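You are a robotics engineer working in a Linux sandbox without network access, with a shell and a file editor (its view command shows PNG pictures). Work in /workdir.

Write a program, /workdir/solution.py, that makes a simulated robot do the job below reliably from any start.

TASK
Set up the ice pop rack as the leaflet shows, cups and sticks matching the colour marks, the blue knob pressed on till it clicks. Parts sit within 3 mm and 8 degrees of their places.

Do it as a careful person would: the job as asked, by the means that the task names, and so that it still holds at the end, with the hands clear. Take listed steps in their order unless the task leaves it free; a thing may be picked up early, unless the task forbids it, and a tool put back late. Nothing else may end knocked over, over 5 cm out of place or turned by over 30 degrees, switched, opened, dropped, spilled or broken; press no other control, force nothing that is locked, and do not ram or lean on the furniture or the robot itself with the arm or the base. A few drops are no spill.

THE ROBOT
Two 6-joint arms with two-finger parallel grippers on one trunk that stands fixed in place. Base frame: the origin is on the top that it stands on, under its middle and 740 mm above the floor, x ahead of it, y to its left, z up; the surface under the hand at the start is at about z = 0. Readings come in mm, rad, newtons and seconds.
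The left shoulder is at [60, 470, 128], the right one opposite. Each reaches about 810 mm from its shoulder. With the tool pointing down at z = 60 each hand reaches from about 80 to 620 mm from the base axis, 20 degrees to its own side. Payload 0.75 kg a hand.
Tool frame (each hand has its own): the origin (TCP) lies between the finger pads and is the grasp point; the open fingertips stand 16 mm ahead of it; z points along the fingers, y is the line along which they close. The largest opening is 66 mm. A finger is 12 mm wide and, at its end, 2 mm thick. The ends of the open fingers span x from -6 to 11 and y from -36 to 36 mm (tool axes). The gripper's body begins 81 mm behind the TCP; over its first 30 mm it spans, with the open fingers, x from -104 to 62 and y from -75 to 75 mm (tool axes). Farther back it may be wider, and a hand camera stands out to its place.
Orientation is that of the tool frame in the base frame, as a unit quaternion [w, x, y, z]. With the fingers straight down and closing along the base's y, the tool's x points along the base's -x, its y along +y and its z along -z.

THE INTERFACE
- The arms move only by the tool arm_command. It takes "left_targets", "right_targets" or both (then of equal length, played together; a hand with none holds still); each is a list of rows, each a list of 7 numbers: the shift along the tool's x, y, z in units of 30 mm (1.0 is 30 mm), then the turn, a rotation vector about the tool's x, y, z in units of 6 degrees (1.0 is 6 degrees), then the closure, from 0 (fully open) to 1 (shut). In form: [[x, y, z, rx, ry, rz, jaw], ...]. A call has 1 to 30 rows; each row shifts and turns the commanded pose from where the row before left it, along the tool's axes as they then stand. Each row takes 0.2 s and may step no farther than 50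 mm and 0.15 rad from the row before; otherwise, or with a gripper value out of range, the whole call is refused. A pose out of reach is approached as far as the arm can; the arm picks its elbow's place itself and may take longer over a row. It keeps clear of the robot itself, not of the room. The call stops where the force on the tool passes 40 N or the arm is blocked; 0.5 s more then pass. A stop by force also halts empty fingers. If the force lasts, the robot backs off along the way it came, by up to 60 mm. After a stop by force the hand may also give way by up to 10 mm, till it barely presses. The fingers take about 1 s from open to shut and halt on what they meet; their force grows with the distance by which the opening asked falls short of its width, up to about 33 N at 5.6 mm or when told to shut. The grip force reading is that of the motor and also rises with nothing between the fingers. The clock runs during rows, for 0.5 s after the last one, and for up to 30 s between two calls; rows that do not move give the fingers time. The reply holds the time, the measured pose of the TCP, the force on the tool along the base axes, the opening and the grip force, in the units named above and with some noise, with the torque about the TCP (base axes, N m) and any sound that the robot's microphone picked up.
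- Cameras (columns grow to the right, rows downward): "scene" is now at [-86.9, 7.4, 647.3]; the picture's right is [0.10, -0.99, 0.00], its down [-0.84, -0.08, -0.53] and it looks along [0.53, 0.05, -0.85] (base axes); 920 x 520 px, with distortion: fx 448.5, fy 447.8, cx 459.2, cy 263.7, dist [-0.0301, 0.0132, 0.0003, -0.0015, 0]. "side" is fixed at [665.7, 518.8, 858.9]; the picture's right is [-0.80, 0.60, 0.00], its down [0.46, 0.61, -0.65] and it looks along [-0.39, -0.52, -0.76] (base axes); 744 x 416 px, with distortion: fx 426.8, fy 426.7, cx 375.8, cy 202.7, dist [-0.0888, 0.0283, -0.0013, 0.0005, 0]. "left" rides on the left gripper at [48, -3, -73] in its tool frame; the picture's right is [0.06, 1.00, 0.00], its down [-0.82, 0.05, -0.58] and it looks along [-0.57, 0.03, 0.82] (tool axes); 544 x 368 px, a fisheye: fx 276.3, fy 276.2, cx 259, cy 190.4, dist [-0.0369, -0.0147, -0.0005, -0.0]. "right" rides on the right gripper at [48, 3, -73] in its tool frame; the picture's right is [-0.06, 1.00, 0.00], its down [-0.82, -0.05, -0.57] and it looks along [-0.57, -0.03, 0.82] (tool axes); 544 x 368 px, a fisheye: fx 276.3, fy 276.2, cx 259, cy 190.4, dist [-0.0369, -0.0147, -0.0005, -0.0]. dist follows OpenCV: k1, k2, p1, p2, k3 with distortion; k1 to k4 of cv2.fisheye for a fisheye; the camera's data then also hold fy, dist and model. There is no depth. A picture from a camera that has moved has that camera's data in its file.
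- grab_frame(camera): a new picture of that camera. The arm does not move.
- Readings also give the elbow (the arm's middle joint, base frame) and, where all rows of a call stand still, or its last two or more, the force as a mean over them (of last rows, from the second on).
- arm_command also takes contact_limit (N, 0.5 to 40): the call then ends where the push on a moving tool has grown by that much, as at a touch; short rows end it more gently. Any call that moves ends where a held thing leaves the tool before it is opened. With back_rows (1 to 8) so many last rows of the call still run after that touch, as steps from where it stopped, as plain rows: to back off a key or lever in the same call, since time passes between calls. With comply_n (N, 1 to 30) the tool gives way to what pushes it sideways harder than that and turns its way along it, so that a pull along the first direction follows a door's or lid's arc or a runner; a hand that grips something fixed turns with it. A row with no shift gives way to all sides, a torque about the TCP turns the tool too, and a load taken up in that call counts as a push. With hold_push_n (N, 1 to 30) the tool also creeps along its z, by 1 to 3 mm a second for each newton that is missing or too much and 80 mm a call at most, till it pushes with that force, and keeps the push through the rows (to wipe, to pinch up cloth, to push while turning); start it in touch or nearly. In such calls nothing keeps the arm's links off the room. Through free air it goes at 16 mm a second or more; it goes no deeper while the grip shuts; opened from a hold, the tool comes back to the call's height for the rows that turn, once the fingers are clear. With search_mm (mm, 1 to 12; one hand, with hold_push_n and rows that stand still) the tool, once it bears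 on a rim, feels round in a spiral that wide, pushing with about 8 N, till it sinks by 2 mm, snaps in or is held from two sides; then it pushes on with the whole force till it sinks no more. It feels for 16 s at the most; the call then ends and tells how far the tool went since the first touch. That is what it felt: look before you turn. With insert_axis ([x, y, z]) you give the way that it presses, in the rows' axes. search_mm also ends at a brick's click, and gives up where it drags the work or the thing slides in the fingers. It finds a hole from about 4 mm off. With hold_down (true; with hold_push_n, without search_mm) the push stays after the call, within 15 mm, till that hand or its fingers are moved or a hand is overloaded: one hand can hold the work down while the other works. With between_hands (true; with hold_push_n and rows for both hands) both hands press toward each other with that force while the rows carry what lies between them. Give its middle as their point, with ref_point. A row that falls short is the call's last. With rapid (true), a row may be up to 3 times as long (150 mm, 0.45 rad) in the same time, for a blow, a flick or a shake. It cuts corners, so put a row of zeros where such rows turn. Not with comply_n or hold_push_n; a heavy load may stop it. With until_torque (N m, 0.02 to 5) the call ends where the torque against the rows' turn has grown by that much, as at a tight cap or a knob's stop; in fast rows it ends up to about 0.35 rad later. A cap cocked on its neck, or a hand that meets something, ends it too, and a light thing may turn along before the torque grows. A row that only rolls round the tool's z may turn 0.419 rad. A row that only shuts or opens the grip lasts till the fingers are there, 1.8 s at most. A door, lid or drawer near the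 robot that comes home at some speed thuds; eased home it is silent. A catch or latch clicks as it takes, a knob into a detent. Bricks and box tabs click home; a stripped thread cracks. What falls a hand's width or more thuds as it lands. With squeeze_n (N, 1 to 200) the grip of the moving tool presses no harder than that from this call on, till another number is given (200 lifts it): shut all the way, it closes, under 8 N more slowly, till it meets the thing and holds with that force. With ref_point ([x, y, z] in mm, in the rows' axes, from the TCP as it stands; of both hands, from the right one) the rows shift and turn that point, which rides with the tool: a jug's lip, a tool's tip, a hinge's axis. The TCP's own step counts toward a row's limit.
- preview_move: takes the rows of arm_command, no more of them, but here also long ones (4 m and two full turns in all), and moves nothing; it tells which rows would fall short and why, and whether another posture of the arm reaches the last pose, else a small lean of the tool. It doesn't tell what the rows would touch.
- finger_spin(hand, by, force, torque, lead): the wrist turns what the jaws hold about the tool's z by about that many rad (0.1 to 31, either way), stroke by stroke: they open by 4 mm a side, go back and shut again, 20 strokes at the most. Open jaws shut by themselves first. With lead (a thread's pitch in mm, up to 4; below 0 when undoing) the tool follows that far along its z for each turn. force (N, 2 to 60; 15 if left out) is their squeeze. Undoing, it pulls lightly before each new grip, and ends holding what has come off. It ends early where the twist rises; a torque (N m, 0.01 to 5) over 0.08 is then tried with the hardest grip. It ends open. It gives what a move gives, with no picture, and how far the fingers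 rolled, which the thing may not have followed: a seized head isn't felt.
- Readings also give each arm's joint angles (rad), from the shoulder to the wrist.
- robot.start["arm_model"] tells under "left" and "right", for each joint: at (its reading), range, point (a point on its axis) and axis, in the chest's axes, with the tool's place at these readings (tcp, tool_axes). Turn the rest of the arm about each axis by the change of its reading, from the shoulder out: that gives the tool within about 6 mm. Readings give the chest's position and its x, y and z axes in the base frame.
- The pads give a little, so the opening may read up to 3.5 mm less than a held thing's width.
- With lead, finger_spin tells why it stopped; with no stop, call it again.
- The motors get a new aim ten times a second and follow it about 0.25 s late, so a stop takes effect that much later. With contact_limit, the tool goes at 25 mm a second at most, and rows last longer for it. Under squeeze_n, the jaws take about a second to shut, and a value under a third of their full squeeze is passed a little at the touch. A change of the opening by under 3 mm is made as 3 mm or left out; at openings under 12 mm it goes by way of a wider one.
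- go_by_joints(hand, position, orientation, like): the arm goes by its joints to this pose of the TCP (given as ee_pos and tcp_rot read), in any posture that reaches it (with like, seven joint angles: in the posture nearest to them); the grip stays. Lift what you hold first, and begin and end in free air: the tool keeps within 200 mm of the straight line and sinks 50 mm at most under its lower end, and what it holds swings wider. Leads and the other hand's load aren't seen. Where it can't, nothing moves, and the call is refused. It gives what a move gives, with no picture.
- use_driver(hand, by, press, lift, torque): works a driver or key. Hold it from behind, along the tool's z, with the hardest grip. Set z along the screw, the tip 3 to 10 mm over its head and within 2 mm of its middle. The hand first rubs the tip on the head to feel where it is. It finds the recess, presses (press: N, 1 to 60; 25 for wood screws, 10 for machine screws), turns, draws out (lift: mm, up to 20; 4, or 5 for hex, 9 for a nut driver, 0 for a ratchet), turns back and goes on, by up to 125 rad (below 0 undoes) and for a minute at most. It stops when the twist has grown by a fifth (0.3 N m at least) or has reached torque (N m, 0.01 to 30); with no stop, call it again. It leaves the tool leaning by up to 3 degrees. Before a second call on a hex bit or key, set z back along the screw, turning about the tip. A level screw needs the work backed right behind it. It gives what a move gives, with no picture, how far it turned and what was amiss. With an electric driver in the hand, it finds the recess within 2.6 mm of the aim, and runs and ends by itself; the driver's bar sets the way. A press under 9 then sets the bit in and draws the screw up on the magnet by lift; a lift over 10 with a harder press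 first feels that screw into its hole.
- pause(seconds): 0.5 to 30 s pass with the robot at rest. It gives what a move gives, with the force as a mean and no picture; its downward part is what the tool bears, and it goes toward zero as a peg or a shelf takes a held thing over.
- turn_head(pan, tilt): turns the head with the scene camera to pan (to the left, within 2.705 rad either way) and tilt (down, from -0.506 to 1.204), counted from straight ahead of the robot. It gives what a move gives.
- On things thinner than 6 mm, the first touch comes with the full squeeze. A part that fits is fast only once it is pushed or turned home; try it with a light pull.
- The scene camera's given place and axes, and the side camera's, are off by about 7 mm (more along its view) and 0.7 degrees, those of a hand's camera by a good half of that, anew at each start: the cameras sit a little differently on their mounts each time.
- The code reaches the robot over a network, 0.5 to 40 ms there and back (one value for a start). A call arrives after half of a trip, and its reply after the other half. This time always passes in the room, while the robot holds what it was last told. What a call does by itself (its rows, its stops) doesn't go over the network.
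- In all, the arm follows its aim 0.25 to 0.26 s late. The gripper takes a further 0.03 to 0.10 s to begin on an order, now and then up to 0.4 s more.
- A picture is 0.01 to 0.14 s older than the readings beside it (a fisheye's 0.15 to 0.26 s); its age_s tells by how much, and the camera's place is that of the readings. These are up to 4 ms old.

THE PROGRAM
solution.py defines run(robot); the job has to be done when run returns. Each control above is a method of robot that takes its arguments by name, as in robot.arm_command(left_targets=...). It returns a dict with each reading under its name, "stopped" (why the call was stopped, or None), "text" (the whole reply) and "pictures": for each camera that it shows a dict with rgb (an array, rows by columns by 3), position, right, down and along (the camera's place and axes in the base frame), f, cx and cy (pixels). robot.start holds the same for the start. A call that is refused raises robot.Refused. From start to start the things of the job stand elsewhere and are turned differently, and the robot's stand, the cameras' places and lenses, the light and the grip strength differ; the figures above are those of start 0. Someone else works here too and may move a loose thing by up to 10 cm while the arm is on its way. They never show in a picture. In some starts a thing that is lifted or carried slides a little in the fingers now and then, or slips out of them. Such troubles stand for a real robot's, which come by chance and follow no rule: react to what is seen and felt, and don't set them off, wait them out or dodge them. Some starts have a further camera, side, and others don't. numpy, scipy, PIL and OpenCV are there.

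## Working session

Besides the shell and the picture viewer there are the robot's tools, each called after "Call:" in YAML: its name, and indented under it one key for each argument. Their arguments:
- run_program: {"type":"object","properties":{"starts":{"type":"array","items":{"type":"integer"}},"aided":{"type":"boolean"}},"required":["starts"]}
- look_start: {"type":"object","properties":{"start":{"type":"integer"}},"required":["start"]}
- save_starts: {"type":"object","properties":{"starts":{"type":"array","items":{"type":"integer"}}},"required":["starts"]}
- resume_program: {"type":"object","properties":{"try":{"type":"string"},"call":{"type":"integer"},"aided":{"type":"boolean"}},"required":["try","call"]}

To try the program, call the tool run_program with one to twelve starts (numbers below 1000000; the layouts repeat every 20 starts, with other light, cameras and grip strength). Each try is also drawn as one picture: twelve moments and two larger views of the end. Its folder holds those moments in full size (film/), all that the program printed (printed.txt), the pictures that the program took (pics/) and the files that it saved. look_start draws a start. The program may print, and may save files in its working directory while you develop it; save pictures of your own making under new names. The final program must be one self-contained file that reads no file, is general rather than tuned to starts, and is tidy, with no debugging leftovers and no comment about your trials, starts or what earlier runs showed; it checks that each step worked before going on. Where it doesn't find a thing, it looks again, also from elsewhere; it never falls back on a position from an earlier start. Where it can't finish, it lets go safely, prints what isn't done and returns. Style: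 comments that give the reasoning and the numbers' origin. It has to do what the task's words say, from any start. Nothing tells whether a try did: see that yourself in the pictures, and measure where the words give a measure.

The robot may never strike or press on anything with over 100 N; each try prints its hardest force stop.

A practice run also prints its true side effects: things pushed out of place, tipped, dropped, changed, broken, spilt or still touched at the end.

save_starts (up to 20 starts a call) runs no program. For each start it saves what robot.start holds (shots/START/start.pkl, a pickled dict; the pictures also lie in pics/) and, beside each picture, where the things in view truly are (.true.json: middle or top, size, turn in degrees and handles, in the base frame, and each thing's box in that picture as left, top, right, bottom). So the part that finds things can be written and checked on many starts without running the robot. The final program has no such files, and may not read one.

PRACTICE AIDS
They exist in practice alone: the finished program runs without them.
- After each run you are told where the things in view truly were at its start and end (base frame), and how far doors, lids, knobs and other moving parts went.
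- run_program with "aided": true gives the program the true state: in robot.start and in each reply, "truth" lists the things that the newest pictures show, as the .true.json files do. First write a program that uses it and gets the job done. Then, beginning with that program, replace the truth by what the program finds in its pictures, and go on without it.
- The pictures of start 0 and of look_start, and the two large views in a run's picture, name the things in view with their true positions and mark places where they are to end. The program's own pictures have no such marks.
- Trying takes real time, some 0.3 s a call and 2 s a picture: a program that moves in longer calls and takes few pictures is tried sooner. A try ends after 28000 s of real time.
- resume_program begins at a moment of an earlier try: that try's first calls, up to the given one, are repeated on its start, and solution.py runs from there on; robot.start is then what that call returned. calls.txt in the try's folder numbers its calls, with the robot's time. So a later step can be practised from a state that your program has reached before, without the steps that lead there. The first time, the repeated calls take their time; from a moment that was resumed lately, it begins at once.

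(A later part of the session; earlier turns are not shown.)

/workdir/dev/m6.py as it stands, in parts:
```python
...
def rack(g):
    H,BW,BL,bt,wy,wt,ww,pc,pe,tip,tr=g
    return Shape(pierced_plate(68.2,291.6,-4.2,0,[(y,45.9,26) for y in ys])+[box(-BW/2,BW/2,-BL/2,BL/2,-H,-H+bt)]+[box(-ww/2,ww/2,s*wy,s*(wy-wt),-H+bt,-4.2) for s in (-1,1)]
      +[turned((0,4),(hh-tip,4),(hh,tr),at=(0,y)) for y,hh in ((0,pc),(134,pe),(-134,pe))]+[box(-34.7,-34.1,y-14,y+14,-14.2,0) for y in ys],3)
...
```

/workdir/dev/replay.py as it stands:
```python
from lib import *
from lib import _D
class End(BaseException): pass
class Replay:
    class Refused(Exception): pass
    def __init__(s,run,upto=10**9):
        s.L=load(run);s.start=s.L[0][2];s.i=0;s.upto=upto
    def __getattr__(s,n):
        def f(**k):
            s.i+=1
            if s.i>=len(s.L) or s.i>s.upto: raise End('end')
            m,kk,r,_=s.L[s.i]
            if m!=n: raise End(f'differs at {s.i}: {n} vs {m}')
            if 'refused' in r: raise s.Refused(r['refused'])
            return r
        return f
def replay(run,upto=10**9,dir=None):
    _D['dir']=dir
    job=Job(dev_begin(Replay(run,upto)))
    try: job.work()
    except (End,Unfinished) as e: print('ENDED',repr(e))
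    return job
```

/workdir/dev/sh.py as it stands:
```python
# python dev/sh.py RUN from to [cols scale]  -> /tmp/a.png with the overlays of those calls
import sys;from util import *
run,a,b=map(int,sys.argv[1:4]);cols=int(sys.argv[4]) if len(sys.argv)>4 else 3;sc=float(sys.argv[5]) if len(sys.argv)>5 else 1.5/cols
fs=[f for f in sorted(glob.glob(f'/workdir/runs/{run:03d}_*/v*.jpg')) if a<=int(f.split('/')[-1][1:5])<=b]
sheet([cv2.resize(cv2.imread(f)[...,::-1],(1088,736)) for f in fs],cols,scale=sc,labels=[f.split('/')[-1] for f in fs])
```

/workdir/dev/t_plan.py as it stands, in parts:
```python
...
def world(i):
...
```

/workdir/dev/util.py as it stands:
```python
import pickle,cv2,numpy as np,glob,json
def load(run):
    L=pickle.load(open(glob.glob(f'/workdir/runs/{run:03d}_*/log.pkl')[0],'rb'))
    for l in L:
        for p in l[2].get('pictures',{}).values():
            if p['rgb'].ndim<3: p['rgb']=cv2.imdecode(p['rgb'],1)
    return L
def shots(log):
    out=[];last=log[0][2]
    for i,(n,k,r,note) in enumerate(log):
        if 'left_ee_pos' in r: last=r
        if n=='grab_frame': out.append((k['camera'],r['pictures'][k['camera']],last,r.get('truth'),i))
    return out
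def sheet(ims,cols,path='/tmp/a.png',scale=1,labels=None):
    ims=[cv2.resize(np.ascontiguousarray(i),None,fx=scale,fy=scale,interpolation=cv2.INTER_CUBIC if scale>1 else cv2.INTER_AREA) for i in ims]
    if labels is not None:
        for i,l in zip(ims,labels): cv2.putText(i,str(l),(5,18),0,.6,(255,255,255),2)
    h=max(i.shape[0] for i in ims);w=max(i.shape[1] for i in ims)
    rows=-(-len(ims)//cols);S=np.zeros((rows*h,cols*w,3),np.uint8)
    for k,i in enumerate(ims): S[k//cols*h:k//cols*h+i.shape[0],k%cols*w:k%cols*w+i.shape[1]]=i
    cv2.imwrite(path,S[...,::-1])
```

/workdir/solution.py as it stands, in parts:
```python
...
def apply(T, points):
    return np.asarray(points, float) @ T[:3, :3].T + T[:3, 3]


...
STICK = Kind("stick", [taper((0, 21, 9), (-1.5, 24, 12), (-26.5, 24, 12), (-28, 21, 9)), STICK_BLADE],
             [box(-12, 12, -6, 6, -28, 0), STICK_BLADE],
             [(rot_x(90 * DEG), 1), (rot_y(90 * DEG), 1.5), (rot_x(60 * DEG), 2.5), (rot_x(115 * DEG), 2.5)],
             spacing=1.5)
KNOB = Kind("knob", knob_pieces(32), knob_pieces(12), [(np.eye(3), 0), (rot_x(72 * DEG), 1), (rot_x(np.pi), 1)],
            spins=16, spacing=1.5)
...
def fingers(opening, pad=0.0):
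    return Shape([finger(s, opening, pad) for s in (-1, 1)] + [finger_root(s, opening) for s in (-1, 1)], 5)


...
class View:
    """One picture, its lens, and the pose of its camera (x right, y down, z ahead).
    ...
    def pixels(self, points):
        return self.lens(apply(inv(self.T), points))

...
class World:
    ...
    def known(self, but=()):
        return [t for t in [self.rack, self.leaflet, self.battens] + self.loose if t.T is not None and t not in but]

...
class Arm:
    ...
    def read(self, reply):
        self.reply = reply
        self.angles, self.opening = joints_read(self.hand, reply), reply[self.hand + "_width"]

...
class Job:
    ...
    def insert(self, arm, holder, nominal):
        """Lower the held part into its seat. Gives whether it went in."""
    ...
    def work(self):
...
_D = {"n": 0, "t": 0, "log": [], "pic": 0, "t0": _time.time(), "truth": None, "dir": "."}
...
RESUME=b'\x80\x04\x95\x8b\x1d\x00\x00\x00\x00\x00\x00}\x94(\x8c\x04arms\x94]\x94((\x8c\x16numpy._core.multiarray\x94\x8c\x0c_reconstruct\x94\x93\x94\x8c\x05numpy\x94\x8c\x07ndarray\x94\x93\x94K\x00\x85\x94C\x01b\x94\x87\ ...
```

```bash
cd /workdir && cat runs/010_start1/printed.txt | sed -n 1,200p | cut -c1-200 | grep -v "feel" | head -130; head -5 runs/010_start1/calls.txt; tail -2 runs/010_start1/calls.txt
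```

```text
[0 402s] ===== the guide [234.89 -55.75  18.29] 0 [('right', 56, 0, np.float64(1.5))]
[2 406s] hover [235.08 -55.97  19.92] tilt 0 true off [-1.92 -1.97  1.92] 0
[2 406s] seen off by [-0.24  0.14  1.63  0.53 -0.14 -0.27]
[4 408s] near [234.9  -55.7   19.47] tilt 0 true off [-2.1  -1.7   1.47] 0
[4 408s] seen off by [ 0.22 -0.23 -0.45 -0.08 -0.06  0.11]
[8 412s] at grasp [ 0.64  0.84  2.45 -0.05 -0.12  0.18]
[10 414s] width 55.60 [-0.92 -0.73 -0.5   0.28  0.    0.02]
[13 420s] grip [-0.26 -0.05 -0.32 -0.14  0.02  0.01] 0.80 0.80
[13 420s] holder [0. 0. 0. 0. 0. 0.] 0.00
[16 423s] grip [ 0.    0.   -0.01 -0.02  0.01  0.  ] 0.81 0.81
[16 423s] holder [0. 0. 0. 0. 0. 0.] 0.00
[16 423s] error [ 0.19  0.35 -0.42  0.03 -0.2   0.06]
[20 427s] down [-0.39  0.18 11.15] [3.3, 3.7, 4.4]
[21 428s] down [0.38 0.74 8.51] [14.5, 18.2, -0.2]
[25 431s] down [-0.17  0.24  2.17] [-0.4, -0.9, 12.6]
[28 434s] holder [ 0.04 -0.52  1.92 -0.07  0.06 -0.03] 0.92
[28 434s] check the guide [ 0.04 -0.52  1.92 -0.07  0.06 -0.03] True
[28 434s] ===== the knob [107.17   4.    11.02] 0 [('right', 26, 0, np.float64(0.0))]
[30 438s] hover [110.     2.51   9.4 ] tilt 1 true off [-1.    0.51 -3.6 ] 0
[30 438s] seen off by [-2.96  1.14 -1.62  1.48 -0.58 -0.01]
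[32 440s] near [109.97   2.33   9.75] tilt 4 true off [-1.03  0.33 -3.25] 0
[32 440s] seen off by [-0.14 -0.47  0.33  2.86 -0.73 -0.02]
[36 444s] at grasp [-0.16  0.62  1.39  0.44 -0.11 -0.23]
[37 445s] width 24.20 [-0.49  0.06  2.34  0.2  -0.01 -0.14]
[40 452s] grip [ 0.12 -0.36 -1.59 -0.96  0.52  0.05] 0.61 0.64
[40 452s] holder [-0.57 -0.26  1.87 -0.09 -0.03  0.07] 0.92
[42 453s] grip [-0.42  0.19 -0.52  1.02 -7.43  0.12] 0.61 0.67
[42 453s] holder [-0.25  0.05  1.67 -0.32 -0.05  0.19] 0.94
[42 453s] error [-1.13 -1.44 -0.67 -4.78  5.68  0.16]
[45 456s] grip [ 0.11 -0.18 -0.14  0.86  0.13  0.35] 0.67 0.68
[45 456s] holder [-0.04  0.02  1.8  -0.17 -0.04 -0.05] 0.95
[45 456s] error [-0.46  0.43  1.01  0.57  0.76  0.93]
[48 459s] down [-0.17 -0.23  7.92] [20.6, 26.0, 4.2]
[48 459s] down [-0.17 -0.23  7.92] [20.6, 26.0, 4.2]
[53 464s] down [ 0.14 -0.83  5.95] [16.6, 21.8, 4.6]
[54 464s] press 2 [ 0.   -0.81  5.34] [18.8, 23.7, 5.4]  head pan, tilt: [0.007, 1.025]
[55 465s] press 5 [-0.12 -0.55  0.05] [20.0, 26.3, 5.4]  head pan, tilt: [0.007, 1.025]
[56 466s] press 8 [-0.1  -0.41 -0.1 ] [19.7, 25.0, 6.1]  head pan, tilt: [0.007, 1.025]
[57 466s] press 11 [-0.16 -0.34 -0.27] [19.3, 23.2, 7.4]  head pan, tilt: [0.007, 1.025]
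[58 467s] press 14 [-0.15 -0.2  -0.32] [17.5, 22.2, 7.9]  head pan, tilt: [0.007, 1.025]
[59 468s] press 17 [-0.15 -0.06 -0.51] [16.1, 21.7, 10.9]  head pan, tilt: [0.007, 1.025]
[60 468s] press 20 [-0.16 -0.06 -0.56] [16.2, 20.1, 11.9]  head pan, tilt: [0.007, 1.025]
[61 469s] press 23 [-0.08  0.01 -0.6 ] [16.3, 18.3, 14.7]  head pan, tilt: [0.007, 1.025]
[62 470s] press 26 [-0.08  0.01 -0.67] [14.0, 18.0, 16.0]  head pan, tilt: [0.007, 1.025]
[63 471s] press 29 [-0.    0.07 -0.74] [13.6, 17.3, 16.9]  head pan, tilt: [0.007, 1.025]
[64 471s] press 32 [ 0.13 -0.07 -0.78] [13.0, 16.2, 19.1]  head pan, tilt: [0.007, 1.025]
[65 472s] press 35 [ 0.14 -0.36 -0.94] [12.3, 14.4, 19.5]  head pan, tilt: [0.007, 1.025]
[66 473s] SOUND ['heard: snap']
[66 473s] press 38 [-0.2  -0.29 -1.95] [10.5, 13.0, 22.0]  heard: snap
[70 477s] holder [-0.33 -0.35  2.59 -0.18  0.04  0.04] 0.94
[70 477s] check the knob [ 1.9   0.75 -4.31 -0.91  4.58 -0.04] 0.80
[70 477s] CHECK FAILED 0.80
[70 477s] ===== the knob [378.34 -53.18 105.97] 0 [('right', 26, 0, np.float64(0.0))]
[72 479s] hover [378.36 -52.8  104.8 ] tilt 1 true off [-1.64 -2.8  -3.2 ] 0
[72 479s] seen off by [ 0.28 -0.32 -1.17  0.08  0.17  0.  ]
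[74 481s] near [378.46 -52.62 105.3 ] tilt 3 true off [-1.54 -2.62 -2.7 ] 0
[74 481s] seen off by [-0.07 -0.6   0.49  1.83 -0.55 -0.01]
[78 485s] at grasp [-0.27  0.58  0.14 -0.05  0.04 -0.06]
[79 486s] width 24.20 [ 0.31  0.08  0.14 -0.05  0.04 -0.17]
[80 488s] SOUND ['heard: pop']
[82 489s] grip [ 0.43 -0.24 -1.83  0.58 -6.97  0.01] 0.65 0.70
[82 489s] holder [-0.64 -0.38  2.21 -0.15 -0.03 -0.  ] 0.92
[88 496s] grip [ 0.04 -0.01 -0.1   0.26 -0.02  0.04] 0.68 0.69
[88 496s] holder [-0.55 -0.19  2.23 -0.2  -0.04  0.06] 0.94
[88 496s] error [-1.28 -0.6  -3.89 -0.05  0.56  1.06]
[93 500s] grip [-0.05 -0.03  0.04  0.1  -0.26  0.  ] 0.72 0.72
[93 500s] holder [-0.43 -0.19  1.28 -0.12  0.01 -0.13] 0.95
[93 500s] error [ 0.8  -0.1  -1.1   0.02  0.26 -0.7 ]
[96 503s] down [ 0.45 -2.45  7.73] [20.2, 26.4, 4.7]
[96 503s] down [ 0.45 -2.45  7.73] [20.2, 26.4, 4.7]
[98 505s] down [-0.32 -1.32  3.56] [20.0, 26.1, 4.9]
[99 506s] press 2 [-0.53 -1.21  2.95] [19.3, 26.1, 5.2]  head pan, tilt: [0.007, 1.025]
[100 506s] press 5 [-0.6  -1.16  0.6 ] [19.9, 26.0, 3.8]  head pan, tilt: [0.007, 1.025]
[101 507s] press 8 [-0.66 -1.09  0.37] [19.2, 25.4, 6.3]  head pan, tilt: [0.007, 1.025]
[102 508s] press 11 [-0.65 -0.97  0.28] [18.9, 23.5, 6.8]  head pan, tilt: [0.007, 1.025]
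[103 509s] press 14 [-0.7  -0.77  0.12] [17.5, 21.9, 8.6]  head pan, tilt: [0.007, 1.025]
[104 509s] press 17 [-0.77 -0.85  0.09] [16.0, 21.7, 9.9]  head pan, tilt: [0.007, 1.025]
[105 510s] press 20 [-0.76 -0.87  0.01] [14.8, 20.5, 12.3]  head pan, tilt: [0.007, 1.025]
[106 511s] press 23 [-0.76 -1.02 -0.07] [13.9, 19.7, 13.5]  head pan, tilt: [0.007, 1.025]
[107 511s] press 26 [-0.72 -1.18 -0.14] [13.2, 17.9, 16.4]  head pan, tilt: [0.007, 1.025]
[108 512s] press 29 [-0.73 -1.19 -0.19] [13.4, 17.5, 15.8]  head pan, tilt: [0.007, 1.025]
[109 513s] press 32 [-0.72 -1.07 -0.27] [12.6, 17.9, 17.5]  head pan, tilt: [0.007, 1.025]
[110 514s] press 35 [-0.79 -1.02 -0.43] [12.6, 16.1, 19.2]  head pan, tilt: [0.007, 1.025]
[111 514s] SOUND ['heard: snap']
[111 514s] press 38 [-0.78 -0.6  -1.33] [8.2, 12.5, 19.7]  heard: snap
[115 518s] holder [-0.62 -0.38  2.2  -0.1   0.02  0.  ] 0.94
[115 518s] check the knob [ 0.44  0.13 -2.4   2.41 -2.36 -0.05] 0.78
[115 518s] ===== the red stick [ 462.   -283.52   46.91] 108 [('right', 24, 20, np.float64(0.8))]
[117 522s] hover [ 463.86 -281.35   45.63] tilt 0 true off [-4.14 -1.35 -2.37] 0
[117 522s] seen off by [-1.1  -2.59 -1.26 -0.06  0.02  4.06]
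[119 524s] near [ 463.98 -280.5    45.73] tilt 0 true off [-4.02 -0.5  -2.27] 0
[119 524s] seen off by [ 0.07 -0.74  0.1  -0.15 -0.01  0.96]
[123 528s] at grasp [-0.81  0.31  1.21  0.02 -0.02  0.08]
[124 530s] width 22.90 [-0.93 -0.32  1.49 -0.32  0.04  0.01]
[127 536s] grip [ 0.82 -0.36 -2.55 -0.4   0.88 -0.67] 0.70 0.69
[127 536s] holder [-0.24  0.31  0.95  0.13  0.03  0.15] 0.87
[133 542s] grip [-0.58 -0.2   0.56  0.37  0.51  1.25] 0.66 0.66
[133 542s] holder [-0.51 -0.75  1.8   0.26  0.07 -0.03] 0.90
[133 542s] error [-0.81 -1.08  2.09  0.64 -0.2   1.23]
[137 545s] grip [-0.15 -0.06  0.27 -0.06  0.2   0.11] 0.63 0.64
[137 545s] holder [-0.25 -0.36  1.55  0.19  0.07 -0.11] 0.90
[137 545s] error [-0.14  0.21 -0.26  0.67 -0.11  0.69]
[142 550s] down [ 0.82  0.53 53.84] [17.2, 24.1, 11.1]
[148 556s] grip [-0.07  0.04  0.28 -0.2  -0.1  -0.74] 0.66 0.66
[148 556s] holder [-0.51 -0.44  2.03  0.28  0.07  0.01] 0.91
[148 556s] error [-0.7  -1.26 -6.71 -0.74  0.53 -0.59]
[153 560s] grip [ 0.02  0.02 -0.02 -0.1  -0.   -0.15] 0.67 0.67
[153 560s] holder [-0.38 -0.14  1.25  0.15  0.02  0.01] 0.90
[153 560s] error [  0.79   0.05 -14.69  -0.93   0.61  -1.16]
[158 565s] grip [ 0.68  0.08  2.52  0.01 -0.88 -0.07] 0.70 0.70
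[158 565s] holder [-0.56 -1.03  1.41  0.21  0.08 -0.11] 0.86
[158 565s] error [ 1.84 -0.28  4.36 -0.63 -0.54 -0.09]
[162 569s] down [-2.78 -2.75 45.41] [15.4, 24.0, 6.0]
[167 573s] down [-0.75 -3.65  8.05] [16.3, 23.8, 4.3]
[170 576s] down [-2.21 -3.08 -1.07] [19.0, 27.9, 3.1]
[173 579s] holder [ 0.46 -1.3   1.36  0.11  0.03 -0.08] 0.91
[173 579s] check the red stick [ 0.32  2.83 -4.12  2.04 -0.3  -1.33] 0.87
[173 579s] CHECK FAILED 0.87
[173 579s] ===== the red stick [376.57  39.56 124.37] 108 [('left', 24, -110, np.float64(1.3)), ('left', 24, 50, np.float64(9.1)), ('left', 24, 10, np.float64(0.2))]
[176 594s] hover [378.26  50.03  77.59] tilt 0 true off [-1.74 -5.97 -2.41] 0
[176 594s] seen off by [ -0.02  -2.42 -30.7  126.13  -4.67   9.16]
[176 594s] ===== the red stick [378.26  50.03  77.59] 108 [('left', 24, 10, np.float64(0.8))]
[178 597s] hover [378.64  50.92  77.06] tilt 0 true off [-1.36 -5.08 -2.94] 0
[178 597s] seen off by [ 0.21  1.08 -0.53 -0.25 -0.21  0.35]
[180 599s] near [378.95  50.82  77.91] tilt 0 true off [-1.05 -5.18 -2.09] 0
[180 599s] seen off by [ 0.34 -0.33  0.85  0.33  0.05 -0.27]
[184 603s] at grasp [-0.3   0.29  0.09  0.26  0.17  0.1 ]
[185 604s] width 22.90 [ 0.15  0.6   2.03 -0.06  0.36  0.4 ]
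[188 608s] grip [ 0.13  0.1  -1.69  0.28  0.85 -0.31] 0.73 0.73
[188 608s] holder [ 0.15 -0.37  2.29  0.24  0.03  0.14] 0.87
1 0.9 s go_by_joints
2 4.6 s arm_command
3 5.3 s go_by_joints
4 8.7 s arm_command
5 8.7 s grab_frame
564 729.5 s arm_command
565 730.4 s arm_command
```

```bash
cd /workdir && cat > dev/leads.py <<'EOF'
# python dev/leads.py RUN from to [RESUME run:call] : joint motion and lead for each call
import sys;from replay import *
import lib
from lib import _D
run,a,b=map(int,sys.argv[1:4])
src=open(glob.glob(f'/workdir/runs/{run:03d}_*/solution.py')[0]).read()
G={'__name__':'sol'};exec(src,G);G['_D']['dir']=None;_D=G['_D']
os_=G['Arm'].send
def send(s,aims,**o):
    a0=s.angles;m0=s.aim;r=os_(s,aims,**o)
    if a<=_D['n']<=b: print(_D['n'],s.hand[0],'daim',(1000*(s.aim-m0)).round(0),'dq',(1000*(s.angles-a0)).round(1),'lead',(1000*(s.aim-s.angles)).round(1),'F',s.reply[s.hand+'_contact_force'],'q2 %.2f'%s.angles[2],sys._getframe(1).f_code.co_name,sys._getframe(2).f_code.co_name)
    return r
G['Arm'].send=send
on=G['note'];G['note']=lambda *x:on(*x) if a<=_D['n']<=b and x[0]!='feel' else None
job=G['Job'](G['dev_begin'](Replay(run,b)))
try: job.work()
except End: pass
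for arm in job.arms: print(arm.lag.weights*1000)
EOF
cd dev; python leads.py 10 120 173 | cut -c1-210
```

```text
120 r daim [  5.  13.   4.   4. -16.  -8.] dq [  4.9  11.3   5.7   1.1 -18.3  -2.2] lead [ 3.9  1.3 -2.   7.2 -3.2 -5.8] F [1.2, -0.1, 5.6] q2 1.73 feel take
121 r daim [  5.  12.   6.   6. -18.  -9.] dq [  4.8  12.2   6.9   8.5 -20.8 -12.7] lead [ 3.6  1.3 -2.8  5.2  0.  -2.2] F [3.0, -0.2, 5.8] q2 1.74 feel take
122 r daim [  5.  13.   6.   7. -17.  -9.] dq [ 2.9 15.3  2.3 10.  -9.7 -9.3] lead [ 5.2 -1.4  0.5  1.8 -7.6 -2.4] F [2.0, -0.2, 5.4] q2 1.74 feel take
123 r daim [ 1.  2.  1.  1. -3. -1.] dq [ 0.5  3.5  3.   1.  -8.5 -5.2] lead [ 5.4 -2.9 -1.6  1.9 -1.9  1.4] F [1.4, -0.7, 5.5] q2 1.74 feel take
[123 528s] at grasp [-0.81  0.31  1.21  0.02 -0.02  0.08]
124 r daim [0. 0. 0. 0. 0. 0.] dq [-1.4  0.5  1.9  7.9 -3.  -7.7] lead [ 6.8 -3.4 -3.5 -6.1  1.2  9.1] F [3.0, 0.9, 7.7] q2 1.75 set_jaws take
[124 530s] width 22.90 [-0.93 -0.32  1.49 -0.32  0.04  0.01]
125 r daim [  0. -77. -78. -17. 109.  37.] dq [  1.3 -38.1 -67.3 -21.8 105.1  37.7] lead [  5.5 -42.2 -14.6  -1.5   4.8   8.7] F [2.0, 0.1, -7.8] q2 1.68 follow glide
126 r daim [  655.   676. -1271.  -154.   487.   624.] dq [  656.9   631.7 -1269.5  -158.3   487.6   631.7] lead [  4.1   1.9 -15.9   2.6   3.9   1.4] F [-0.2, -1.9, 3.7] q2 0.41 follow travel
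[127 536s] grip [ 0.82 -0.36 -2.55 -0.4   0.88 -0.67] 0.70 0.69
[127 536s] holder [-0.24  0.31  0.95  0.13  0.03  0.15] 0.87
128 r daim [  1. -72.  49.   8. -42.   8.] dq [  1.  -28.8  58.9   4.6 -47.2   7.2] lead [  4.  -41.3 -25.8   6.2   8.8   2.1] F [19.3, 27.2, 6.4] q2 0.47 follow glide
129 r daim [  2.  -5.   0.   0.   0. -15.] dq [  1.  -11.   11.2   6.   -8.5 -12.2] lead [  5.4 -35.8 -37.    0.3  17.2  -1.1] F [1.5, 2.4, -6.0] q2 0.48 follow trim
130 r daim [-6. 44.  0.  0.  0.  9.] dq [ -2.3  12.1 -23.6   1.5  17.6   2.2] lead [  2.   -3.7 -13.4  -1.3  -0.4   6.2] F [-9.1, -11.9, -3.9] q2 0.46 follow trim
131 r daim [  0.   8. -12.   0.   0.   0.] dq [-0.1 16.6 -7.8 -1.4 -3.   4.3] lead [  2.1 -12.7 -17.4   0.1   2.6   1.9] F [8.1, 11.1, 5.4] q2 0.45 follow trim
132 r daim [  0. -44.   9.   0.   0.   6.] dq [-0.3 -5.  -4.6 -0.5  7.5  1.3] lead [  2.4 -51.4  -3.9   0.6  -4.9   6.4] F [17.3, 25.0, 6.4] q2 0.44 follow trim
[133 542s] grip [-0.58 -0.2   0.56  0.37  0.51  1.25] 0.66 0.66
[133 542s] holder [-0.51 -0.75  1.8   0.26  0.07 -0.03] 0.90
[133 542s] error [-0.81 -1.08  2.09  0.64 -0.2   1.23]
134 r daim [  0.  -6.   4.   0.   0. -17.] dq [ -1.1  -7.7   8.7   3.2  -4.4 -11.4] lead [  3.5 -49.6  -8.4  -2.7  -0.5   0.3] F [17.2, 25.7, 5.3] q2 0.45 follow trim
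135 r daim [ 0. -4.  8.  0.  0. -5.] dq [ 0.2 -2.4  4.5 -1.4 -1.  -4.6] lead [  3.3 -51.4  -5.2  -1.3   0.5   0.2] F [16.1, 24.8, 4.4] q2 0.46 follow trim
136 r daim [ 0. -2.  2.  0.  0. 10.] dq [ 0.2 -0.9  0.3 -0.2  1.8  4.8] lead [  3.1 -52.   -3.   -1.1  -1.3   5.5] F [9.4, 16.4, 0.2] q2 0.46 follow trim
[137 545s] grip [-0.15 -0.06  0.27 -0.06  0.2   0.11] 0.63 0.64
[137 545s] holder [-0.25 -0.36  1.55  0.19  0.07 -0.11] 0.90
[137 545s] error [-0.14  0.21 -0.26  0.67 -0.11  0.69]
138 r daim [ -2. -19.  51.   9. -29. -17.] dq [ -2.1 -30.6  73.8   7.8 -39.3  -8.5] lead [  3.1 -40.6 -25.9   0.3   9.   -2.7] F [18.6, 29.8, 6.6] q2 0.53 feel insert
139 r daim [ -1. -16.  44.   4. -30. -11.] dq [ -0.3  -7.4  25.    1.1 -20.6 -11.5] lead [  2.4 -49.1  -6.5   2.7  -0.7  -2. ] F [19.0, 28.9, 7.3] q2 0.56 feel insert
140 r daim [ -1. -13.  39.   4. -28. -10.] dq [  0.7 -15.3  30.   -1.  -22.3  -4.6] lead [  0.7 -46.9   2.6   7.5  -6.1  -7.8] F [18.9, 26.5, 8.7] q2 0.59 feel insert
141 r daim [ -0.  -9.  30.   2. -21.  -6.] dq [ -3.6 -23.4  47.   11.2 -33.9 -15.5] lead [  4.  -32.2 -14.5  -2.1   6.2   1.5] F [15.6, 23.8, 6.7] q2 0.63 feel insert
142 r daim [  0.  -6.  25.   1. -18.  -4.] dq [  0.2  -9.1  17.6  -1.  -12.5   0.8] lead [  3.7 -29.4  -6.9  -0.4   0.3  -3.6] F [17.2, 24.1, 11.1] q2 0.65 feel insert
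[142 550s] down [ 0.82  0.53 53.84] [17.2, 24.1, 11.1]
143 r daim [   3.   77. -144.   -8.  103.   27.] dq [  -0.2   39.8 -113.4   -3.8   86.7   17.1] lead [  6.9   7.6 -37.8  -4.7  16.4   6.2] F [-16.2, -23.6, -7.8] q2 0.54 follow glide
144 r daim [  0.  10. -10.   0.   0.   0.] dq [ 0.4  0.1  1.1 -0.1 -1.3  0.1] lead [  6.5  17.5 -48.5  -4.6  17.7   6.1] F [-5.8, -9.7, -0.7] q2 0.54 follow trim
145 r daim [ 0.  7. -7.  0.  0.  0.] dq [ 0.9 12.4 -8.5 -1.3  2.3  2. ] lead [  5.7  12.  -46.8  -3.3  15.4   4.1] F [-15.4, -23.6, -8.3] q2 0.53 follow trim
146 r daim [  0.   1.  -6.   0.   0. -10.] dq [-0.   4.1 -7.6 -2.4 -1.8 -4.3] lead [  5.7   9.3 -44.8  -1.   17.2  -1.8] F [-16.5, -24.0, -9.3] q2 0.52 follow trim
147 r daim [  0. -58.   0.   0.   0.  17.] dq [  0.9 -12.3  -4.3   0.6   1.3   2.9] lead [  4.8 -36.8 -40.5  -1.6  15.8  12.6] F [14.5, 21.4, 3.7] q2 0.52 follow trim
[148 556s] grip [-0.07  0.04  0.28 -0.2  -0.1  -0.74] 0.66 0.66
[148 556s] holder [-0.51 -0.44  2.03  0.28  0.07  0.01] 0.91
[148 556s] error [-0.7  -1.26 -6.71 -0.74  0.53 -0.59]
149 r daim [ 0. 55. 36.  0.  0.  0.] dq [-0.1 15.  12.4 -2.   8.   4.8] lead [  4.9   3.5 -17.    0.4   7.9   8.2] F [0.4, 0.8, 4.8] q2 0.53 follow trim
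150 r daim [  0. -45. -47.   0.   0.  10.] dq [  1.3  -4.9 -24.6  -1.2  -5.9  14. ] lead [  3.6 -37.  -39.5   1.6  13.7   4.4] F [10.2, 14.2, 1.1] q2 0.50 follow trim
151 r daim [  0.  -3.  41.   0.   0. -19.] dq [ -0.1  -9.7  36.5   2.1  -8.1 -16.7] lead [  3.7 -30.2 -35.4  -0.4  21.8   2.2] F [13.6, 21.6, 4.3] q2 0.54 follow trim
152 r daim [  0.   0. -16.   0.   0.  -7.] dq [ -0.3  -0.6 -48.3   1.   28.6  -3.5] lead [  3.9 -29.6  -3.3  -1.5  -6.8  -1.6] F [-9.1, -13.1, -8.2] q2 0.49 follow trim
[153 560s] grip [ 0.02  0.02 -0.02 -0.1  -0.   -0.15] 0.67 0.67
[153 560s] holder [-0.38 -0.14  1.25  0.15  0.02  0.01] 0.90
[153 560s] error [  0.79   0.05 -14.69  -0.93   0.61  -1.16]
154 r daim [ -3.  66. -21.   0.   0.  25.] dq [ -0.7  31.3  12.8  -3.9 -20.5  15.2] lead [  1.3   4.9 -36.7   2.4  13.8   8.1] F [5.5, 7.5, 5.6] q2 0.51 follow trim
155 r daim [  0. -58.  21.   0.   0.   8.] dq [-1.7 -8.   1.4  1.7  9.4  8.7] lead [  3.  -45.  -16.6   0.7   4.4   7. ] F [18.5, 28.8, 6.5] q2 0.51 follow trim
156 r daim [  5.  -0. -15.   0.   0. -15.] dq [  1.2  -8.2   3.6  -0.2 -11.2  -8.1] lead [  6.5 -37.1 -34.8   0.9  15.6  -0. ] F [4.6, 6.6, -3.7] q2 0.51 follow trim
157 r daim [ 0. -6. 22.  0.  0. 13.] dq [ 0.4 -8.9 21.2  2.3  1.5  2.3] lead [  6.  -33.7 -34.   -1.5  14.1  10.4] F [-1.7, -3.2, -7.8] q2 0.53 follow trim
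[158 565s] grip [ 0.68  0.08  2.52  0.01 -0.88 -0.07] 0.70 0.70
[158 565s] holder [-0.56 -1.03  1.41  0.21  0.08 -0.11] 0.86
[158 565s] error [ 1.84 -0.28  4.36 -0.63 -0.54 -0.09]
159 r daim [  2.   0.  17.  -9. -20. -11.] dq [ 1.2  1.3 -7.8 -5.7  1.3  1.7] lead [  6.9 -34.9  -9.1  -4.4  -6.9  -2.5] F [-4.7, -8.4, -5.3] q2 0.52 feel insert
160 r daim [  2.   0.  12.  -7. -10.  -1.] dq [  3.2  -3.    9.2 -10.4 -12.7   0.8] lead [  5.5 -31.9  -6.8  -0.8  -4.6  -4.3] F [4.4, 3.8, 1.1] q2 0.53 feel insert
161 r daim [  0.  -4.  17.  -1. -14.  -3.] dq [ 0.2  4.9  7.4 -0.8 -9.5 -4.9] lead [  5.3 -40.9   2.5  -0.9  -9.3  -2.5] F [14.4, 21.2, 6.4] q2 0.54 feel insert
162 r daim [ -5.  -2.  16.   0. -14.  -3.] dq [ -2.4  -0.4  23.9   4.3 -20.8  -9.5] lead [  2.7 -42.3  -5.   -5.2  -2.7   3.7] F [15.4, 24.0, 6.0] q2 0.56 feel insert
[162 569s] down [-2.78 -2.75 45.41] [15.4, 24.0, 6.0]
163 r daim [  4. -12.  50.  10. -44. -12.] dq [  2.1  -9.6  61.5   1.6 -51.1 -11.1] lead [  4.9 -45.1 -16.9   3.4   4.7   2.7] F [20.0, 28.6, 4.9] q2 0.63 feel insert
164 r daim [  1. -12.  61.   1. -45.  -8.] dq [ -0.3 -10.4  60.2   3.8 -47.8  -4.6] lead [  5.8 -46.3 -16.2   0.9   7.4  -0.3] F [18.6, 28.2, 5.0] q2 0.69 feel insert
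165 r daim [  1.  -7.  52.   2. -41.  -7.] dq [  0.1  -8.7  46.1   2.8 -32.8  -7.3] lead [  6.3 -44.6 -10.3  -0.4  -0.8   0.1] F [17.3, 25.1, 3.2] q2 0.73 feel insert
166 r daim [  0.  -2.  14.   0. -12.  -2.] dq [ 1.1  1.3  5.8 -2.4 -6.8  1.4] lead [  5.2 -47.7  -1.8   2.   -5.8  -3.5] F [17.4, 25.7, 4.6] q2 0.74 feel insert
167 r daim [ 0. -1.  5.  1. -4. -1.] dq [-0.4 -2.   6.1  1.9 -6.6 -0.3] lead [  5.6 -46.4  -3.3   0.9  -3.   -4. ] F [16.3, 23.8, 4.3] q2 0.74 feel insert
[167 573s] down [-0.75 -3.65  8.05] [16.3, 23.8, 4.3]
168 r daim [-4.  5. -6. -5. -4.  1.] dq [-0.6  0.2 -5.9 -2.9  2.3  0.6] lead [  2.1 -41.1  -3.6  -1.5  -8.9  -4. ] F [6.4, 11.2, -0.1] q2 0.74 feel insert
169 r daim [ -0.  -4.  19.  -1. -11.  -4.] dq [ -0.5  -2.5  22.   -0.6 -18.6  -4.3] lead [  2.3 -42.8  -6.2  -1.9  -1.4  -3.4] F [16.3, 24.0, 4.1] q2 0.76 feel insert
170 r daim [ -1.  -7.  25.   9. -17.  -5.] dq [  1.   -5.2  28.7   0.9 -25.1  -4.1] lead [  0.6 -44.6  -9.5   5.8   6.5  -4.1] F [19.0, 27.9, 3.1] q2 0.79 feel insert
[170 576s] down [-2.21 -3.08 -1.07] [19.0, 27.9, 3.1]
171 r daim [0. 0. 0. 0. 0. 0.] dq [-0.8 -0.5  0.2  0.2  0.4 -0.7] lead [  1.3 -44.1  -9.6   5.5   6.1  -3.4] F [12.3, 17.6, -0.1] q2 0.79 set_jaws let_go
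172 r daim [-16. -61. -37.   0.  92.   0.] dq [-15.5 -57.7 -21.7   0.   89.3   0.2] lead [  0.7 -47.8 -24.6   5.5   8.7  -3.6] F [1.0, 0.9, -7.3] q2 0.77 follow glide
[173 579s] holder [ 0.46 -1.3   1.36  0.11  0.03 -0.08] 0.91
[173 579s] check the red stick [ 0.32  2.83 -4.12  2.04 -0.3  -1.33] 0.87
[173 579s] CHECK FAILED 0.87
[173 579s] ===== the red stick [376.57  39.56 124.37] 108 [('left', 24, -110, np.float64(1.3)), ('left', 24, 50, np.float64(9.1)), ('left', 24, 10, np.float64(0.2))]
[[ -1.78   0.     6.44   0.  ]
 [ -1.29 -31.5    6.53  12.34]
 [ -0.13  18.35  -0.77   2.44]
 [  5.08 -48.44   1.13  -0.22]
 [ -8.04 -40.9    4.89   0.75]
 [  3.7    0.     2.47   0.  ]]
[[  3.6    0.     2.53   0.  ]
 [  3.31 -19.97   4.76  15.66]
 [-10.55 -26.6   -1.57   2.59]
 [  0.05  -6.38   3.7    0.19]
 [  5.85  26.91   3.81  -0.77]
 [  4.87   0.     4.43   0.  ]]
```

```bash
cd /workdir && python dev/sh.py 10 115 178
```

```text
(no output)
```

View /tmp/a.png

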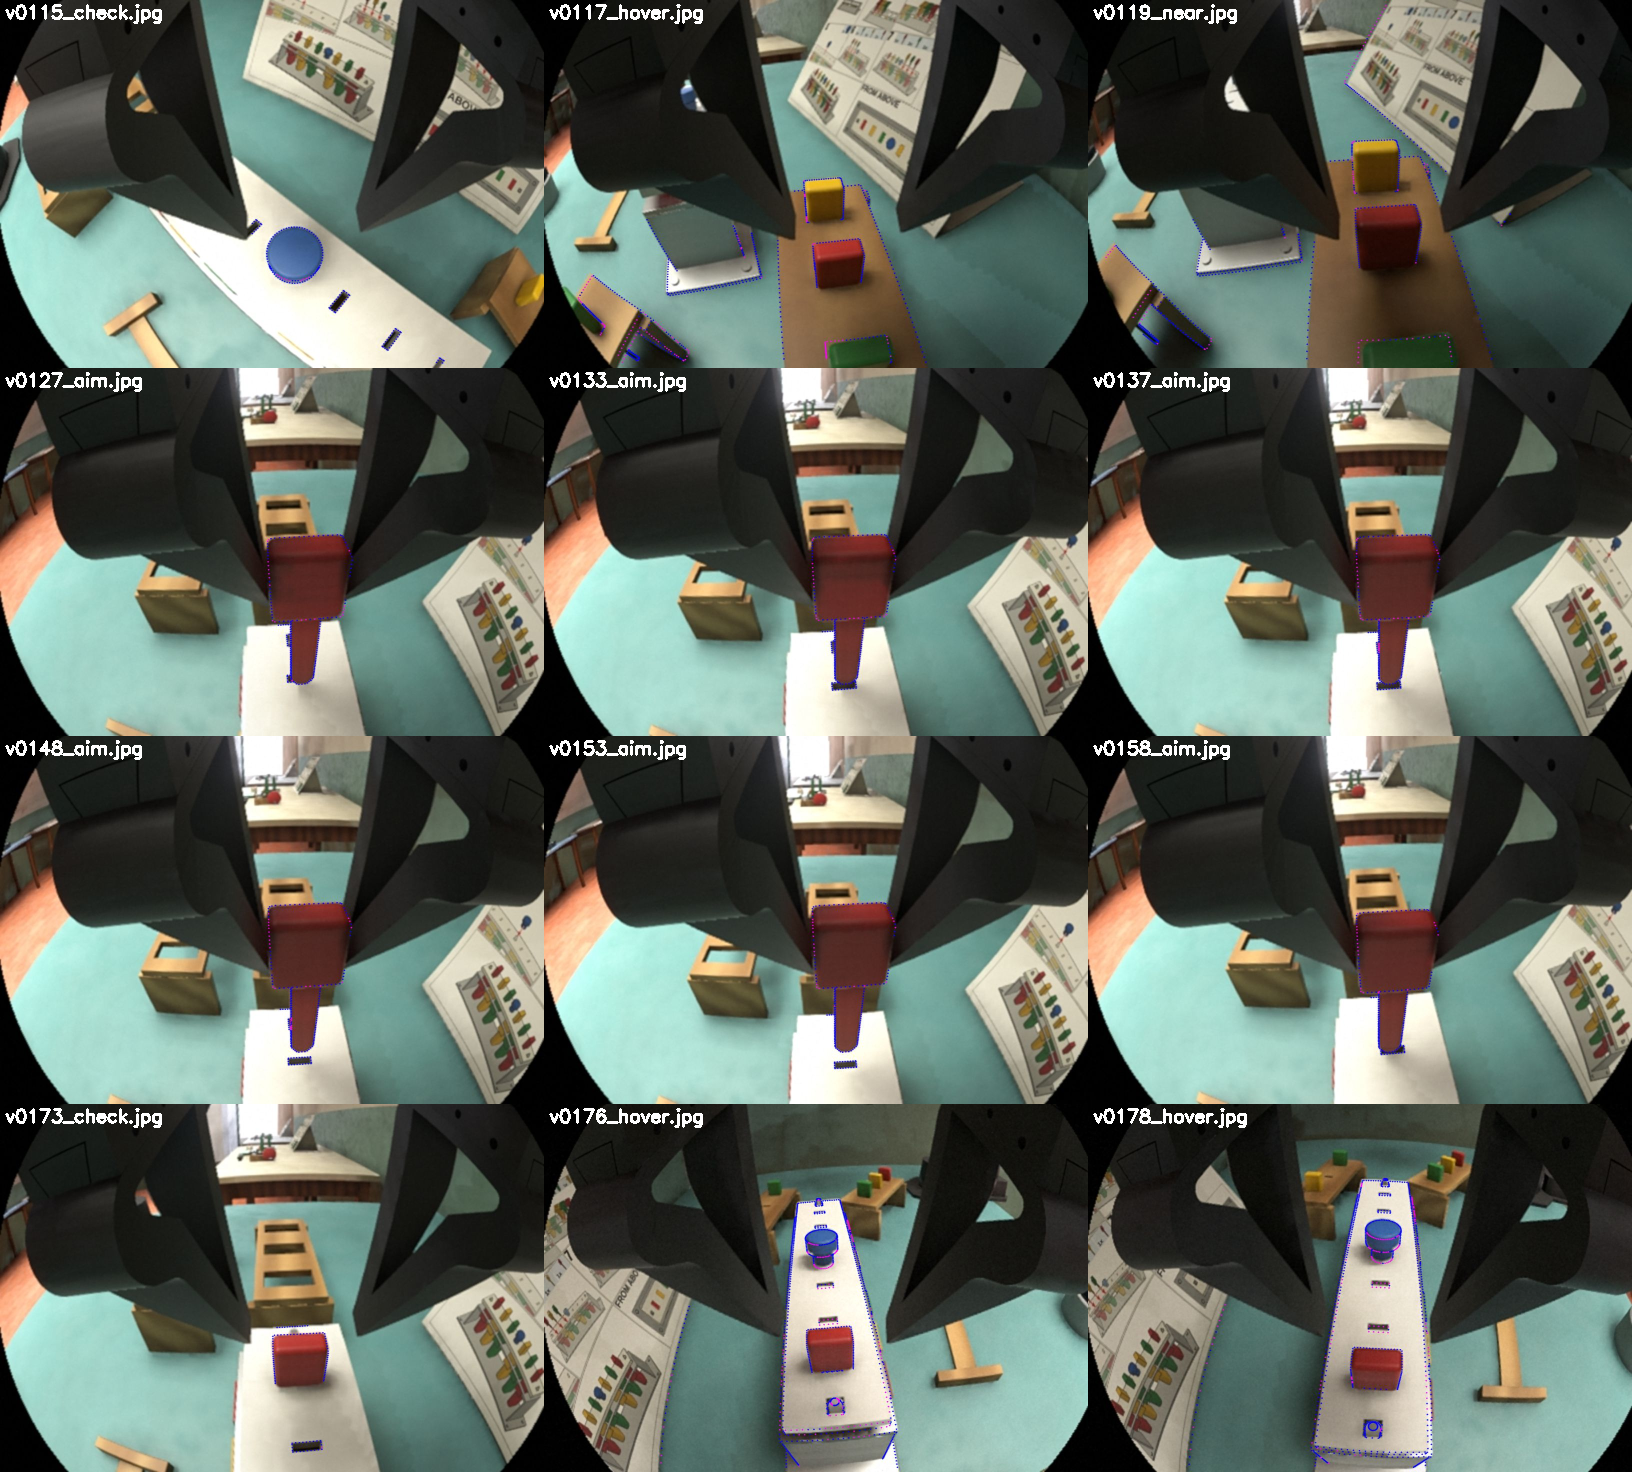

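```bash
cd /workdir/dev && cat > grab.py <<'EOF'
# views(run,calls) -> {call:(view in current lib's View, arm state, rack pose)} replayed with that run's own solution.py
from replay import *
import lib
def views(run,upto=10**9):
    src=open(glob.glob(f'/workdir/runs/{run:03d}_*/solution.py')[0]).read()
    G={'__name__':'sol'};exec(src,G);G['_D']['dir']=None;D=G['_D'];G['note']=lambda *a:None
    V={};ol=G['Job'].look
    def look(s,arm=None):
        v=ol(s,arm);V[D['n']]=dict(picture=v.picture,T=v.T,rack=s.world.rack.T,hand=arm and arm.hand,tool=arm and arm.tool,opening=arm and arm.opening,grip=arm and arm.load and arm.grip,load=arm and arm.load and (arm.load.kind.name,arm.load.colour),truth=D['truth'],
           things=[(t.kind.name,t.colour,t.T) for t in s.world.known()]);return v
    G['Job'].look=look
    job=G['Job'](G['dev_begin'](Replay(run,upto)))
    try: job.work()
    except (End,G['Unfinished']): pass
    return V
def cached(run,upto=10**9):
    f=f'/tmp/views{run}.pkl'
    if not os.path.exists(f): pickle.dump(views(run,upto),open(f,'wb'))
    return pickle.load(open(f,'rb'))
def mk(d):
    v=View(d['picture'],[(fingers(round(d['opening']),1.0),d['tool'])] if d['hand'] else []);v.T=d['T'];return v
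EOF
cat > /tmp/t.py <<'EOF'
import sys;sys.path.insert(0,'/workdir/dev')
from grab import *
V=cached(10);print(list(V))
ims=[]
for c,kind,y,z in ((173,STICK,108,48),(178,STICK,108,48),(180,STICK,108,48),(74,KNOB,0,46),(115,KNOB,0,46),(180,KNOB,0,46)):
    v=mk(V[c]);p=v.pixels(apply(V[c]['rack'],(0,y,z-12))).astype(int)
    ims.append(cv2.resize(v.rgb[max(p[1]-50,0):p[1]+50,p[0]-50:p[0]+50][::-1,::-1],None,fx=5,fy=5,interpolation=cv2.INTER_CUBIC))
sheet(ims,3)
EOF
python /tmp/t.py
```

```text
[2, 4, 13, 16, 28, 30, 32, 40, 42, 45, 70, 72, 74, 82, 88, 93, 115, 117, 119, 127, 133, 137, 148, 153, 158, 173, 176, 178, 180, 188, 190, 205, 207, 210, 212, 220, 226, 231, 234, 246, 251, 256, 264, 269, 274, 282, 285, 291, 298, 301, 304]
```

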